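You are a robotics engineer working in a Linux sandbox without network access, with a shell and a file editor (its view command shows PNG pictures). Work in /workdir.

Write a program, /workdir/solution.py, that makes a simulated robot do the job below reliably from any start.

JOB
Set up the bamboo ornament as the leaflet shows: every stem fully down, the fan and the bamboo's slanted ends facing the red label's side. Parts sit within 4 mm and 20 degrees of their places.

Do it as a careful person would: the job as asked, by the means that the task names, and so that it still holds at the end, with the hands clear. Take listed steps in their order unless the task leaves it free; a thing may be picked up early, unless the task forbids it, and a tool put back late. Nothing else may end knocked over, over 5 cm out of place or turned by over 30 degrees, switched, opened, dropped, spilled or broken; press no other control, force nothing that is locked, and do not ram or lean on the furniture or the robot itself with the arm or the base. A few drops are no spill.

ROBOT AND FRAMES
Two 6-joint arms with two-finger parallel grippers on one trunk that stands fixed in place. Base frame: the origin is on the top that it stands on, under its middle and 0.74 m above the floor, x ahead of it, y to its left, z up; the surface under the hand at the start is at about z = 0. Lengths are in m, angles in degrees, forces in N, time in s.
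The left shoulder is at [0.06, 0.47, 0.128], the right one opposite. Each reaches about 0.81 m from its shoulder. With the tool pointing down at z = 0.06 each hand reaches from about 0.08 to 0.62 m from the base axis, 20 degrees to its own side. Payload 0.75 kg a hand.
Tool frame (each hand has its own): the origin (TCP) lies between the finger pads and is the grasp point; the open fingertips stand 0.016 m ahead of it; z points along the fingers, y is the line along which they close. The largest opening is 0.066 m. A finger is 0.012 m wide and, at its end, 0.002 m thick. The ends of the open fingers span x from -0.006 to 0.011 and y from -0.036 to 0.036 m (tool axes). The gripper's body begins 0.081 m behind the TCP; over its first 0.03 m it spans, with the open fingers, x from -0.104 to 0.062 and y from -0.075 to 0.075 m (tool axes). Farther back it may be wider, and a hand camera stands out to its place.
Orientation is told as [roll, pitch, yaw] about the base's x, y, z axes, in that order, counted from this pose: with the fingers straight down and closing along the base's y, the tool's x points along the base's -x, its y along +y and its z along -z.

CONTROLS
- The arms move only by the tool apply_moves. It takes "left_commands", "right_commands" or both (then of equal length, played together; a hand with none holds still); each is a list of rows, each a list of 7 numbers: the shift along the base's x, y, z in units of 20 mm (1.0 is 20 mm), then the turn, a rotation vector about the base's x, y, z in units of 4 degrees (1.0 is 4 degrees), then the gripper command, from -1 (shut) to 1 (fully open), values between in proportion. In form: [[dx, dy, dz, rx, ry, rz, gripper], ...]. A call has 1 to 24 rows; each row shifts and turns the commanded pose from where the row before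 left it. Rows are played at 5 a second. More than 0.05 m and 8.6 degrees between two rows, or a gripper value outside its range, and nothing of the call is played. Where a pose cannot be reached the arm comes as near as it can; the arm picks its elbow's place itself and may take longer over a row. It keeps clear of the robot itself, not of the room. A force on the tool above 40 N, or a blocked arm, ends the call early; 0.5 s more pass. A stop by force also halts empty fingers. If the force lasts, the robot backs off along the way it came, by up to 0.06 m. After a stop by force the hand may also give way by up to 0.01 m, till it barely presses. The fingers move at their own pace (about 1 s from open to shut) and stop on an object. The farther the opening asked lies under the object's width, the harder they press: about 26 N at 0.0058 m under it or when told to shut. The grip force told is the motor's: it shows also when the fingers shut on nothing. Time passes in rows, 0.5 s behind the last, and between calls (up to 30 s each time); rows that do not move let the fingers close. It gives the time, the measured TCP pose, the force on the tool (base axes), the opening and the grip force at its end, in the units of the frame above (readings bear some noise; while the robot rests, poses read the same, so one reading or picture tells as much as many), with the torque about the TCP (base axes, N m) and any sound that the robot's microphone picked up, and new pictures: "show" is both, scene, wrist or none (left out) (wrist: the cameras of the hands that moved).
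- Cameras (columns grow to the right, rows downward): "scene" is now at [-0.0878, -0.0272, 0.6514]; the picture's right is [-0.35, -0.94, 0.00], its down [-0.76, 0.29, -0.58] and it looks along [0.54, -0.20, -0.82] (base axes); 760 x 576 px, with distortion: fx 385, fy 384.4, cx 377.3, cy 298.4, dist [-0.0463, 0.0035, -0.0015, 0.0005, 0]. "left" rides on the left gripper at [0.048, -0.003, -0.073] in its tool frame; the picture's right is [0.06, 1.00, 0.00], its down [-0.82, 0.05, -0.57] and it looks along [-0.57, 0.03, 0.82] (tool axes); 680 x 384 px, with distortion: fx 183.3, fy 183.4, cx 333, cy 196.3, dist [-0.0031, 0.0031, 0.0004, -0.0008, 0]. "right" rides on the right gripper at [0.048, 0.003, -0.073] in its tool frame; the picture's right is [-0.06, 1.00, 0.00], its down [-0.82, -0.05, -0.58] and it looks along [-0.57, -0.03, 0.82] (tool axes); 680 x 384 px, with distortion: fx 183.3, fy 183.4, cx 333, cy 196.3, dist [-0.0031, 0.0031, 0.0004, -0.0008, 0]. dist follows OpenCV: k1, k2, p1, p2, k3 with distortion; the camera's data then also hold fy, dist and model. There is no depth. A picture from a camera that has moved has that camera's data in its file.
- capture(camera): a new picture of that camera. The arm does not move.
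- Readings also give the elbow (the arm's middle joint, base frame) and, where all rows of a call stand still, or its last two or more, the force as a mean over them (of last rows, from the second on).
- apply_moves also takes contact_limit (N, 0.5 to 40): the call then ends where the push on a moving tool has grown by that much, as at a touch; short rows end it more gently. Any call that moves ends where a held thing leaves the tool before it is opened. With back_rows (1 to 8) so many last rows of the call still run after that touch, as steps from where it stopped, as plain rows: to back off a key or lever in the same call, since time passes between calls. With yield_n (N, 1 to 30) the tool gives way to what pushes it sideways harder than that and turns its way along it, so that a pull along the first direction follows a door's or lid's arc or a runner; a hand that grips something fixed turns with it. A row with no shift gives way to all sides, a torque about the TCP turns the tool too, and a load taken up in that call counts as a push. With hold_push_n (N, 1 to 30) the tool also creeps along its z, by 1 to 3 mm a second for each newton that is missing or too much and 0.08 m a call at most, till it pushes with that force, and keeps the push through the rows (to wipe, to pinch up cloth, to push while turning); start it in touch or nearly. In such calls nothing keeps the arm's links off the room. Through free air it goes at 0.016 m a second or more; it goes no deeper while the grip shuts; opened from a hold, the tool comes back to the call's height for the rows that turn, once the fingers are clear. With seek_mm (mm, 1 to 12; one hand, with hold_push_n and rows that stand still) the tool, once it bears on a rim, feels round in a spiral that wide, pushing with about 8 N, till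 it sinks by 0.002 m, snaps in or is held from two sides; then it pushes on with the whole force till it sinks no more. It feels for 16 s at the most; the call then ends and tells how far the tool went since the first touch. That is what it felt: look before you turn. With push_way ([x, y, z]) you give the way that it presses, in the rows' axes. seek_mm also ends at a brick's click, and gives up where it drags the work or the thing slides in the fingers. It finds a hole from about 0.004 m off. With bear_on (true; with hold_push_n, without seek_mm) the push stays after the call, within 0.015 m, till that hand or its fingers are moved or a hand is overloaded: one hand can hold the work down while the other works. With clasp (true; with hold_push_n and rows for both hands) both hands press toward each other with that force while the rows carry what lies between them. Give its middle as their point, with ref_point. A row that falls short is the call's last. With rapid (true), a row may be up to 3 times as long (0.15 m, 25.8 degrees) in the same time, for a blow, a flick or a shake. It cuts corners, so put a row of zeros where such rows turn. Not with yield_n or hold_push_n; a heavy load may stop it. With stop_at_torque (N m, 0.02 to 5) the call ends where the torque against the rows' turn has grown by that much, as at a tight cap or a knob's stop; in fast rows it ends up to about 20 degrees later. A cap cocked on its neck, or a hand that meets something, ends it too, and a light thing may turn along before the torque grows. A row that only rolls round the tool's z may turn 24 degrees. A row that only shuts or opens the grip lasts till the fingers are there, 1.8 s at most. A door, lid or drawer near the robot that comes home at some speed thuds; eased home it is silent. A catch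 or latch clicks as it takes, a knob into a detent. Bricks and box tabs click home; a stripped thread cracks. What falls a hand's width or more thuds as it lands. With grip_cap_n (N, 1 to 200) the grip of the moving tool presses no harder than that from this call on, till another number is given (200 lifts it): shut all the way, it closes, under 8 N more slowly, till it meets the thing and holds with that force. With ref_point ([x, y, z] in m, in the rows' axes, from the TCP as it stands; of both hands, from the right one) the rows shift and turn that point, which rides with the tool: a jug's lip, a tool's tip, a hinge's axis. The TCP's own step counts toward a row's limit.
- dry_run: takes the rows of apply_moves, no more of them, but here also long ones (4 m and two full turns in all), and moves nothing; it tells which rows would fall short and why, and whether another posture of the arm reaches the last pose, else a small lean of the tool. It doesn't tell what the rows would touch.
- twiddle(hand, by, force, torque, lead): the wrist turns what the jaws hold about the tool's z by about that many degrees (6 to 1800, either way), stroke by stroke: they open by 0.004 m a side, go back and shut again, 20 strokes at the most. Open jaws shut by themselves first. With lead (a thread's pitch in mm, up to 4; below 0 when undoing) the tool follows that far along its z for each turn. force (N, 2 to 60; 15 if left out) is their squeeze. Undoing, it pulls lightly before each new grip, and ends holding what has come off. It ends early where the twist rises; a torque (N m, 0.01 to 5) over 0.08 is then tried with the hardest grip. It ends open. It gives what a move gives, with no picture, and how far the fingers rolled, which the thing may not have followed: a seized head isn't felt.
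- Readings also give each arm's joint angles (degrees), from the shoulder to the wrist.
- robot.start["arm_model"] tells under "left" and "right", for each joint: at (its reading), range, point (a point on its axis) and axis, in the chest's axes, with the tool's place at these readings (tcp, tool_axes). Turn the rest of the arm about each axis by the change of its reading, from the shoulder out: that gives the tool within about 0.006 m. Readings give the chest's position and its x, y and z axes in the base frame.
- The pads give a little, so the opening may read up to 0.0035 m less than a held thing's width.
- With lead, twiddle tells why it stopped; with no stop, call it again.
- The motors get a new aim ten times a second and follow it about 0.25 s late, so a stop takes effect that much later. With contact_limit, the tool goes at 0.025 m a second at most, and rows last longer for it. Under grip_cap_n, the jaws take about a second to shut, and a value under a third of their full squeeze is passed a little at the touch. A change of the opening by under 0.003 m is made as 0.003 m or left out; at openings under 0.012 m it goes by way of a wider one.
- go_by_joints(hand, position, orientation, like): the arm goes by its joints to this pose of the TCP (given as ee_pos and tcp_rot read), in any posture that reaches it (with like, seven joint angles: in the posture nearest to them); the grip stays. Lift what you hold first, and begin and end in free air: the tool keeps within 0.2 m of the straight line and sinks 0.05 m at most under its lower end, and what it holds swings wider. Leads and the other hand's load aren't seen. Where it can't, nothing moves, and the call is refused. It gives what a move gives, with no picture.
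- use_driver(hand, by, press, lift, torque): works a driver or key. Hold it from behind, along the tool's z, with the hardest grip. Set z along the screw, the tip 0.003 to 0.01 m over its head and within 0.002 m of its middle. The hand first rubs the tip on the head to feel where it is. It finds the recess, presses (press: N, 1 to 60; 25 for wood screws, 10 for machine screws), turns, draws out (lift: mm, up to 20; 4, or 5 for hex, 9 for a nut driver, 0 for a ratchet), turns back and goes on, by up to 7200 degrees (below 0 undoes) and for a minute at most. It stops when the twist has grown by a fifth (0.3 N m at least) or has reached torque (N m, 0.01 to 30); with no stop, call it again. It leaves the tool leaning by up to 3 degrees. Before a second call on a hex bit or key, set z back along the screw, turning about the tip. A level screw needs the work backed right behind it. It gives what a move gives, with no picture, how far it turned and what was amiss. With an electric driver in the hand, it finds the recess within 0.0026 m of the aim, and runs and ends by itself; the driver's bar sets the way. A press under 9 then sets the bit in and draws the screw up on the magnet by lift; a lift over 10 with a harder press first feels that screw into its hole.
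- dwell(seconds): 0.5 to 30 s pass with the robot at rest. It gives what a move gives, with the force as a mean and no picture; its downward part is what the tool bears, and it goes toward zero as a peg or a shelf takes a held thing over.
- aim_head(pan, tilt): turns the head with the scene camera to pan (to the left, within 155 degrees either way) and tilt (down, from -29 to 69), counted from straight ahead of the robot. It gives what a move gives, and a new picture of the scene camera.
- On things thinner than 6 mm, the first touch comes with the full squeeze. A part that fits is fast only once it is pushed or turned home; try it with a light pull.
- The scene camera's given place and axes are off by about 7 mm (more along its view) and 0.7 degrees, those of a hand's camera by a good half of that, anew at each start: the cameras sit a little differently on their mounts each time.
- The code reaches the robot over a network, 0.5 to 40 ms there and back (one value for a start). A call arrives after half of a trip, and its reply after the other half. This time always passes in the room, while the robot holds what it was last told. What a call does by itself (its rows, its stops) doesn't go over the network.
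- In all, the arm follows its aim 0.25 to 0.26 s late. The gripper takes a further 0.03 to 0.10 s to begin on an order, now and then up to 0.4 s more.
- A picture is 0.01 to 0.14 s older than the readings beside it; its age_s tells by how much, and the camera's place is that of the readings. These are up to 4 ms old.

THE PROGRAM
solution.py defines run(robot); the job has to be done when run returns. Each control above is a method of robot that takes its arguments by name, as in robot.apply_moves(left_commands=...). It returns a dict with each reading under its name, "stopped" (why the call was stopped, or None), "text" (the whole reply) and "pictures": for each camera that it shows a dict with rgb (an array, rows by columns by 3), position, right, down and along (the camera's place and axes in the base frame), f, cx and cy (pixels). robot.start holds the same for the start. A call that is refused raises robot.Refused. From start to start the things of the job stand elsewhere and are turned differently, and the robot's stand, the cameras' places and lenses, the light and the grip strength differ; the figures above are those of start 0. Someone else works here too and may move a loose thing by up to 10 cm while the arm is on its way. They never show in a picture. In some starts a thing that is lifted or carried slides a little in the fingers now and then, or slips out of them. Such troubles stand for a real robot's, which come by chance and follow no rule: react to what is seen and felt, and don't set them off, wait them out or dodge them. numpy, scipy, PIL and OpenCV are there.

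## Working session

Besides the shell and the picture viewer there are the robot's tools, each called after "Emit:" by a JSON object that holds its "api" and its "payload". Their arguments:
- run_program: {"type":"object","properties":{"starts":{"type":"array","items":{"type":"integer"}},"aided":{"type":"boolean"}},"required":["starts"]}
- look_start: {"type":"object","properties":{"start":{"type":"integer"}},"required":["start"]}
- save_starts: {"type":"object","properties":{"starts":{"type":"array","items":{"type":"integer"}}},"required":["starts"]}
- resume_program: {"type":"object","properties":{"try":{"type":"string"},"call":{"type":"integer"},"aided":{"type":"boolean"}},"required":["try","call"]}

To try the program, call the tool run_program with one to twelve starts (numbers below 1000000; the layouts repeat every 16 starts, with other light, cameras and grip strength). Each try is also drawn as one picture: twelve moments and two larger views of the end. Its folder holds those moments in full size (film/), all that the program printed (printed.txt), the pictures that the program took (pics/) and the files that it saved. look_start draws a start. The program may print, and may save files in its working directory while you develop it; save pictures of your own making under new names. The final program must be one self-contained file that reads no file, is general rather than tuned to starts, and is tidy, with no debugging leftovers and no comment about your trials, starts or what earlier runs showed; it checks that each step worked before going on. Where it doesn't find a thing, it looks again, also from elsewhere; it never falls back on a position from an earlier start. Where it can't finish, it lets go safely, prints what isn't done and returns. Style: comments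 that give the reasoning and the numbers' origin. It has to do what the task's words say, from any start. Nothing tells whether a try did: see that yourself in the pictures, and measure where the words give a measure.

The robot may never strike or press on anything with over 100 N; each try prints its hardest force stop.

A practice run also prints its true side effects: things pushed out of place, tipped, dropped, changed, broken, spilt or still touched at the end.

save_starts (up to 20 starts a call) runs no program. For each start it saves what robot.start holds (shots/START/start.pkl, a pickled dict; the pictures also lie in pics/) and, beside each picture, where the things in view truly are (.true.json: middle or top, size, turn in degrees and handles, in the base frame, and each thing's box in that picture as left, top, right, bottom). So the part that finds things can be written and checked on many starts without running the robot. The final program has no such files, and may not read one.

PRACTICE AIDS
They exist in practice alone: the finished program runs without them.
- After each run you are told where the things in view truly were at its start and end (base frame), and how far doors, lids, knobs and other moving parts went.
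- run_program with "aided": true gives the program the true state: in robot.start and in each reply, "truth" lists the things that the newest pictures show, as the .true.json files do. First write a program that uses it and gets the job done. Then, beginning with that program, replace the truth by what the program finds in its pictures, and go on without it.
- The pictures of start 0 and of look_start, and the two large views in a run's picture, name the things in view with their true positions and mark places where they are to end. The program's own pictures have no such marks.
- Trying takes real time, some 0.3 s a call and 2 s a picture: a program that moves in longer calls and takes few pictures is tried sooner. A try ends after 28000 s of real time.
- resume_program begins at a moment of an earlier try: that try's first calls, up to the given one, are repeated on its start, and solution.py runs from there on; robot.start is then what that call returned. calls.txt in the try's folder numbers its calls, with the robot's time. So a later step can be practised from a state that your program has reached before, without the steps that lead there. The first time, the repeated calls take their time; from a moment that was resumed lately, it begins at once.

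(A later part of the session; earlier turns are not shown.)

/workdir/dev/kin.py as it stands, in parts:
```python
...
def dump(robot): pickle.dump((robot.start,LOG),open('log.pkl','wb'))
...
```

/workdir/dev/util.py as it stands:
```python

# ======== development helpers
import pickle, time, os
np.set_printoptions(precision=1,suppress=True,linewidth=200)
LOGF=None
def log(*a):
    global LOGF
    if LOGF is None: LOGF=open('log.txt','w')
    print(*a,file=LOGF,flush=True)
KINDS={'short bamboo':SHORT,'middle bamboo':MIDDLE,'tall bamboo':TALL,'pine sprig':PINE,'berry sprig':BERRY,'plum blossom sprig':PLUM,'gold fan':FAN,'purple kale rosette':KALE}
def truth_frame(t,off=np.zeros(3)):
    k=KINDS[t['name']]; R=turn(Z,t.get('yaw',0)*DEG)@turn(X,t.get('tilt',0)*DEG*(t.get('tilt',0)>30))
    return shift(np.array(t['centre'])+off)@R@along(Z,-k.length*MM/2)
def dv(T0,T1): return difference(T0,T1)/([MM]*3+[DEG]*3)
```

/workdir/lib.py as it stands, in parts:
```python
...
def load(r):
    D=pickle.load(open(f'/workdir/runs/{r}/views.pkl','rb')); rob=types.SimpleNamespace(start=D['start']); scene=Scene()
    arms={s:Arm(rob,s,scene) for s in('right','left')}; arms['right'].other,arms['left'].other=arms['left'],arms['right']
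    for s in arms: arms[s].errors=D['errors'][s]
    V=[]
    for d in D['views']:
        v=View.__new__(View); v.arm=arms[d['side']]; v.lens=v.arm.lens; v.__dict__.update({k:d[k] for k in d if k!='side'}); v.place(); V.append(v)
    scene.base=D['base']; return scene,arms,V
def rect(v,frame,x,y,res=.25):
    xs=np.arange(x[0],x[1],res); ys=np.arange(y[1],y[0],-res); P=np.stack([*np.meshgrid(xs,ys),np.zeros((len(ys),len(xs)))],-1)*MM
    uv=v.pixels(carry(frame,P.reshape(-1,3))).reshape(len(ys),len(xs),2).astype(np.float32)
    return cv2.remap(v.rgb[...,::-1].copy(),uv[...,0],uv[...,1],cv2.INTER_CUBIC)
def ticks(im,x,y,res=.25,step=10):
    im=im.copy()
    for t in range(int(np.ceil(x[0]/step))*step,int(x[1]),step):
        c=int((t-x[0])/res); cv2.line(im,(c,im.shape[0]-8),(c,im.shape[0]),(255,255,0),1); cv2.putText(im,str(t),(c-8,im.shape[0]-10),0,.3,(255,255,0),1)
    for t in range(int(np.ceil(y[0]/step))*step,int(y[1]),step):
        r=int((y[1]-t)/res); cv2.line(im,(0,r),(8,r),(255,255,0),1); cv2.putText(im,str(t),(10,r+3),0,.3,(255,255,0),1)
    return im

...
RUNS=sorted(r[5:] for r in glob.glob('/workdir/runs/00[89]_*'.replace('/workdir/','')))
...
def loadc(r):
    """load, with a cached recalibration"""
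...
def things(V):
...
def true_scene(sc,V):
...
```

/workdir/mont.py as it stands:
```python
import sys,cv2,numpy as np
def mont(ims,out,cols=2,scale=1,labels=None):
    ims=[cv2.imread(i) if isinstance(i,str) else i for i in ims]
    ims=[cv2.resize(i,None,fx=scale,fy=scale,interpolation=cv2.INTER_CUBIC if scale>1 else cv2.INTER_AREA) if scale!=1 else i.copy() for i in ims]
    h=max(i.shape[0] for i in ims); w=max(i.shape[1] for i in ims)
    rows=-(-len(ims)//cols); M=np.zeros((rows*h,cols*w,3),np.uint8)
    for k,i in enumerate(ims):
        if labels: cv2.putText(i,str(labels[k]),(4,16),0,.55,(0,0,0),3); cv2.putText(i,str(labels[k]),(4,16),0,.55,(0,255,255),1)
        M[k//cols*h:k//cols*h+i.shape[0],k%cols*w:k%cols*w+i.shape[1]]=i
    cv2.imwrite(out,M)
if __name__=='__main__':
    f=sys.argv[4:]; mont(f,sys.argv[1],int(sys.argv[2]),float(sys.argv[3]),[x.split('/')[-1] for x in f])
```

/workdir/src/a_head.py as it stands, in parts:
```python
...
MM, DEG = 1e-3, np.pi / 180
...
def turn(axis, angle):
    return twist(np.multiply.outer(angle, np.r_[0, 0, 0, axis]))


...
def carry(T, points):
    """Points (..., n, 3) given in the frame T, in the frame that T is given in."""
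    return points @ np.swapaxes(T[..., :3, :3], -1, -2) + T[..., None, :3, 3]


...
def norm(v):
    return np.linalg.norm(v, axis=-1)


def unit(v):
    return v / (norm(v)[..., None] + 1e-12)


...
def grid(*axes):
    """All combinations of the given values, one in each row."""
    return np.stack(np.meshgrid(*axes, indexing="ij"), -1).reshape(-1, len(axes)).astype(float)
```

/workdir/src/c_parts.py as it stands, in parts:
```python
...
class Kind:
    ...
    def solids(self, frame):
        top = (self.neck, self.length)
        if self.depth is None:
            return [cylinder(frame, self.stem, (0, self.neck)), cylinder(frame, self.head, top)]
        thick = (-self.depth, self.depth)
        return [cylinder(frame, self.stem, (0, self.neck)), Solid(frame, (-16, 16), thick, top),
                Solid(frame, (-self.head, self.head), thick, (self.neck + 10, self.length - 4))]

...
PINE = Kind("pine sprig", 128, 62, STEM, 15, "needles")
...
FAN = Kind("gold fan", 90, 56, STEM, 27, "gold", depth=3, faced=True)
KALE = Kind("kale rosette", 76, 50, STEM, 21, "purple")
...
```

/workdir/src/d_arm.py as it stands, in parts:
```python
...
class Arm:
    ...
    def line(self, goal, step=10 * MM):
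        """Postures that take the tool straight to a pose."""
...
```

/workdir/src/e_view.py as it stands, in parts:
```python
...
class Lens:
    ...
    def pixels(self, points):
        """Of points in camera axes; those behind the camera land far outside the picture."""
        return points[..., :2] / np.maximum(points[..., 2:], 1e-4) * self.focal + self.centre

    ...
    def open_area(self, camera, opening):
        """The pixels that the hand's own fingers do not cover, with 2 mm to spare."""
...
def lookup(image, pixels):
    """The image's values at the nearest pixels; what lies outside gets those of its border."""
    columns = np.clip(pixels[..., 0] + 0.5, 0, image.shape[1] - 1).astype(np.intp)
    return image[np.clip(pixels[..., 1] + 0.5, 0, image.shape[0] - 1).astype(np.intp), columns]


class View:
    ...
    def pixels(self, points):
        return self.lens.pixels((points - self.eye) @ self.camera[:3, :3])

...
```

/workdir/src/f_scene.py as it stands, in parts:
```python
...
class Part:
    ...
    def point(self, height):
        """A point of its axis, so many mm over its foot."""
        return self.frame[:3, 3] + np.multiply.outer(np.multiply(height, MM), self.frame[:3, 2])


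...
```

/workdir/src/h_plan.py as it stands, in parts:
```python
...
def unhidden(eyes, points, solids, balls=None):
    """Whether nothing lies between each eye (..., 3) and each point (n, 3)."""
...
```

```bash
cd /workdir; cat > t12.py <<'E'
from lib import *
from collections import defaultdict
C=defaultdict(list); rng=np.random.default_rng(0)
for r in RUNS:
    sc,arms,V=loadc(r); true_scene(sc,V)
    for v in V:
        area=v.lens.open_area(v.arm.camera,v.opening)
        def add(name,P,solids):
            px=v.pixels(P); ok=(lookup(area,px)>0)&(norm(P-v.eye)<.36)
            if ok.any():
                ok[ok]=unhidden(v.eye,P[ok],solids); C[name].append(lookup(v.rgb,px)[ok])
        for p in sc.parts:
            t=[t for t in v.truth if KINDS.get(t['name']) is p.kind and norm(carry(sc.T,np.array([t['centre']]))[0]-p.point(p.kind.length/2))<.004]
            if not t or (t[0]['tilt']>5 and p.kind is not PINE): continue
            ray=unit(p.point(50)-v.eye); n=np.cross(ray,p.frame[:3,2])
            if norm(n)<.6: continue
            n=unit(n); k=p.kind; S=sc.solids(p)
            def pts(a,b,w,m=30): return p.point(rng.uniform(a,b,m))+n*rng.uniform(-w,w,(m,1))*MM
            if k.stem==k.head:
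                add('cane',pts(30,k.neck-22,9),S)
                a=rng.uniform(0,6.28,20); ring=carry(p.frame,np.c_[11.7*np.cos(a),11.7*np.sin(a),k.length-20+11.7*np.sin(a)*1.43]*MM)
                if (p.frame[:3,:3]@unit(np.array([0,-1.43,1])))@-ray>.6 and v.tag!='survey': add('cut',ring,S)
            else:
                if v.tag!='survey': add('stem',pts(26,36 if k is not KALE else 27,2.),S)
                if k is FAN:
                    if abs(ray@p.frame[:3,1])>.5:
                        add('gold',carry(p.frame,np.c_[rng.uniform(11,18,30)*rng.choice([-1,1],30),np.zeros(30),rng.uniform(74,82,30)]*MM),S)
                elif k is KALE: add('purple',carry(p.frame,np.c_[rng.uniform(-7,7,(30,2)),np.full(30,72)]*MM),S)
                else: add(k.colour,pts(k.neck+18,k.length-14,6),S)
        S=sc.solids(table=False)
        add('mat',np.c_[rng.uniform([.05,-.5],[.55,.15],(60,2)),np.full(60,.001)],S)
        for s in sc.stands: add('wood',carry(s.frame,np.c_[rng.uniform(-.055,.055,(15,2)),np.full(15,.0145)]),S)
        add('white',carry(sc.base,np.c_[rng.uniform(-.06,.06,(15,2)),np.full(15,.069)]),S)
        C['any'].append(v.rgb[rng.integers(5,200,200),rng.integers(20,660,200)])
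        C['finger'].append(v.rgb[rng.integers(220,300,20),rng.integers(20,150,20)])
C={k:np.vstack(c) for k,c in C.items()}; pickle.dump(C,open('v/colours.pkl','wb')); print({k:len(c) for k,c in C.items()})
E
python t12.py; cat > t13.py <<'E'
from lib import *
C=pickle.load(open('v/colours.pkl','rb')); ims=[];lab=[]
for k,c in C.items():
    c=c[np.random.default_rng(0).permutation(len(c))[:6000]]
    h=cv2.cvtColor(c[None].astype(np.float32),cv2.COLOR_RGB2HSV)[0]; H=(h[:,0]+120)%360-120
    im=np.full((420,380,3),128,np.uint8)
    for x in range(-120,241,30): cv2.line(im,(x+130,0),(x+130,420),(150,150,150)); cv2.putText(im,str(x),(x+120,213),0,.3,(255,255,255))
    for y in range(0,201,40): cv2.line(im,(0,y),(380,y),(150,150,150)); cv2.line(im,(0,y+219),(380,y+219),(150,150,150))
    im[(200-h[:,1]*200).astype(int),(H+130).astype(int)]=c[:,::-1]; im[(419-h[:,2]/255*200).astype(int),(H+130).astype(int)]=c[:,::-1]
    ims.append(im);lab.append(k); print(k.ljust(8),np.percentile(H,[5,15,50,85,95]),np.percentile(h[:,1]*100,[5,15,50,85,95]),np.percentile(h[:,2],[5,15,50,85,95]))
mont(ims,'v/m.png',5,1,lab)
E
python t13.py
```

```text
{'cane': 9265, 'needles': 5707, 'gold': 1640, 'mat': 2533, 'wood': 2943, 'white': 4373, 'any': 111200, 'finger': 11120, 'pink': 2515, 'red': 2882, 'cut': 1894, 'stem': 11205, 'purple': 2050}
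cane     [51.7 58.5 73.7 88.2 92.7] [58.3 65.5 71.8 77.2 81.7] [ 36.  46.  63.  94. 125.]
needles  [ 24.7  82.2 100.9 110.  114. ] [26.  31.1 40.  52.2 66.7] [ 13.  23.  48.  86. 117.]
gold     [29.4 30.2 33.3 36.3 39.9] [ 90.1  92.8  96.1  99.1 100. ] [107. 119. 145. 174. 183.]
mat      [30.  34.3 44.  66.  94. ] [ 3.8  6.2 11.1 18.9 30.2] [ 62.  100.  159.  199.2 217. ]
wood     [29.7 33.3 40.6 46.  53.6] [19.9 27.4 43.4 59.3 67.7] [126. 182. 233. 255. 255.]
white    [26.2 30.8 39.1 54.  60. ] [ 4.3  8.2 14.8 32.7 44.6] [ 49. 119. 238. 255. 255.]
any      [16.4 27.  38.2 60.  85.7] [ 4.5  7.6 18.1 52.9 70.7] [ 41.  75. 174. 240. 255.]
finger   [12.  18.8 26.7 35.  44.2] [ 9.3 16.7 28.6 40.  47.1] [ 25.  31.  51. 145. 232.]
pink     [-19.1 -14.6  -8.7   0.9  16.6] [35.7 45.6 60.3 74.1 86.5] [ 45.7  92.1 178.  235.  254. ]
red      [ 0.   1.8  3.1  5.9 10.3] [ 57.5  72.1  85.1  96.4 100. ] [ 51.1  82.  144.  207.  237.9]
cut      [38.9 44.  48.5 60.  60. ] [12.9 17.6 28.1 43.9 52.8] [165.7 210.9 245.  255.  255. ]
stem     [15.7 17.6 21.  25.2 29. ] [33.6 43.6 60.6 69.2 75.7] [ 30.  38.  56. 107. 157.]
purple   [-40.5 -37.5 -32.9 -28.6 -26.3] [51.2 54.8 60.2 67.3 71.7] [ 70. 105. 165. 213. 232.]
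```

View /workdir/v/m.png

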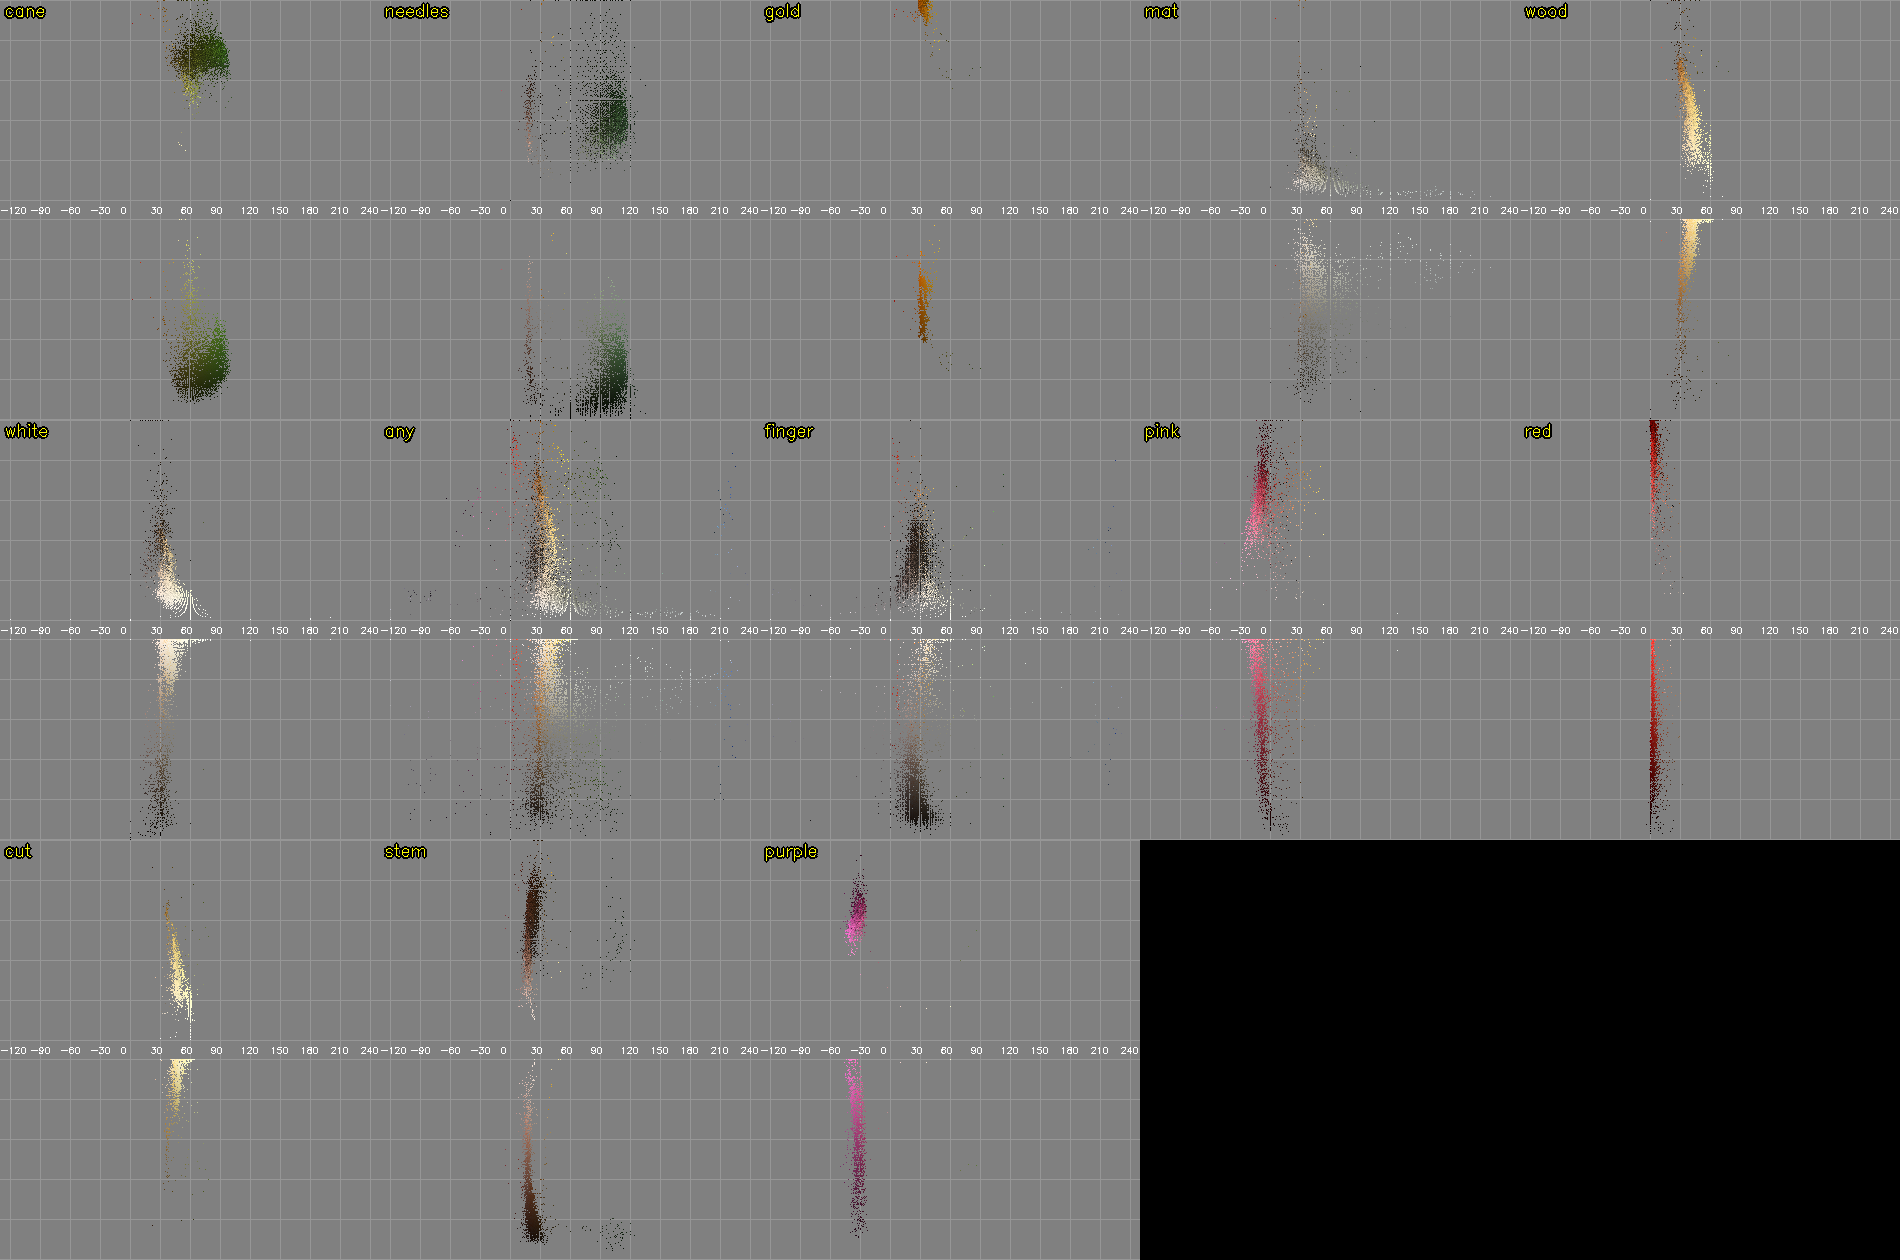

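```bash
cd /workdir; cat > t14.py <<'E'
from lib import *
ims=[];lab=[]
for r in ['008_start35','009_start44','008_start39']:
    sc,arms,V=loadc(r); true_scene(sc,V)
    F=sc.leaflet@turn(X,(90-28)*DEG)
    P=carry(F,np.c_[grid(np.linspace(-.2,.2,9),np.linspace(0,.3,7)),np.zeros(63)])
    cov=[(lookup(v.lens.open_area(v.arm.camera,v.opening),v.pixels(P))>0).mean() for v in V]
    for i in np.argsort(cov)[::-1][:3]:
        x,y=(-250,250),(-30,340); ims.append(ticks(rect(V[i],F,x,y,.8),x,y,.8,50)); lab.append(f'{r} {i}')
        for a in (-210,210): cv2.line(ims[-1],(int((a+250)/.8),0),(int((a+250)/.8),999),(0,0,255))
        for a in (0,300): cv2.line(ims[-1],(0,int((340-a)/.8)),(999,int((340-a)/.8)),(0,0,255))
mont(ims,'v/m.png',3,1,lab)
print([t for t in things(V).values() if 'leaf' in t['name'] or 'stand' in t['name']])
E
python t14.py
```

```text
[{'name': 'sprig stand', 'centre': [0.33, -0.35, 0.014], 'size': [0.128, 0.128, 0.028], 'yaw': -90.0, 'tilt': 0, 'foot_top_z': [0.0, 0.028]}, {'name': 'bamboo stand', 'centre': [0.224, 0.037, 0.014], 'size': [0.166, 0.128, 0.028], 'yaw': -66.0, 'tilt': 0, 'foot_top_z': [0.0, 0.028]}, {'name': 'ornament leaflet', 'centre': [0.578, -0.056, 0.133], 'size': [0.42, 0.193, 0.265], 'yaw': -92.0, 'tilt': 0, 'foot_top_z': [0.0, 0.265]}]
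```

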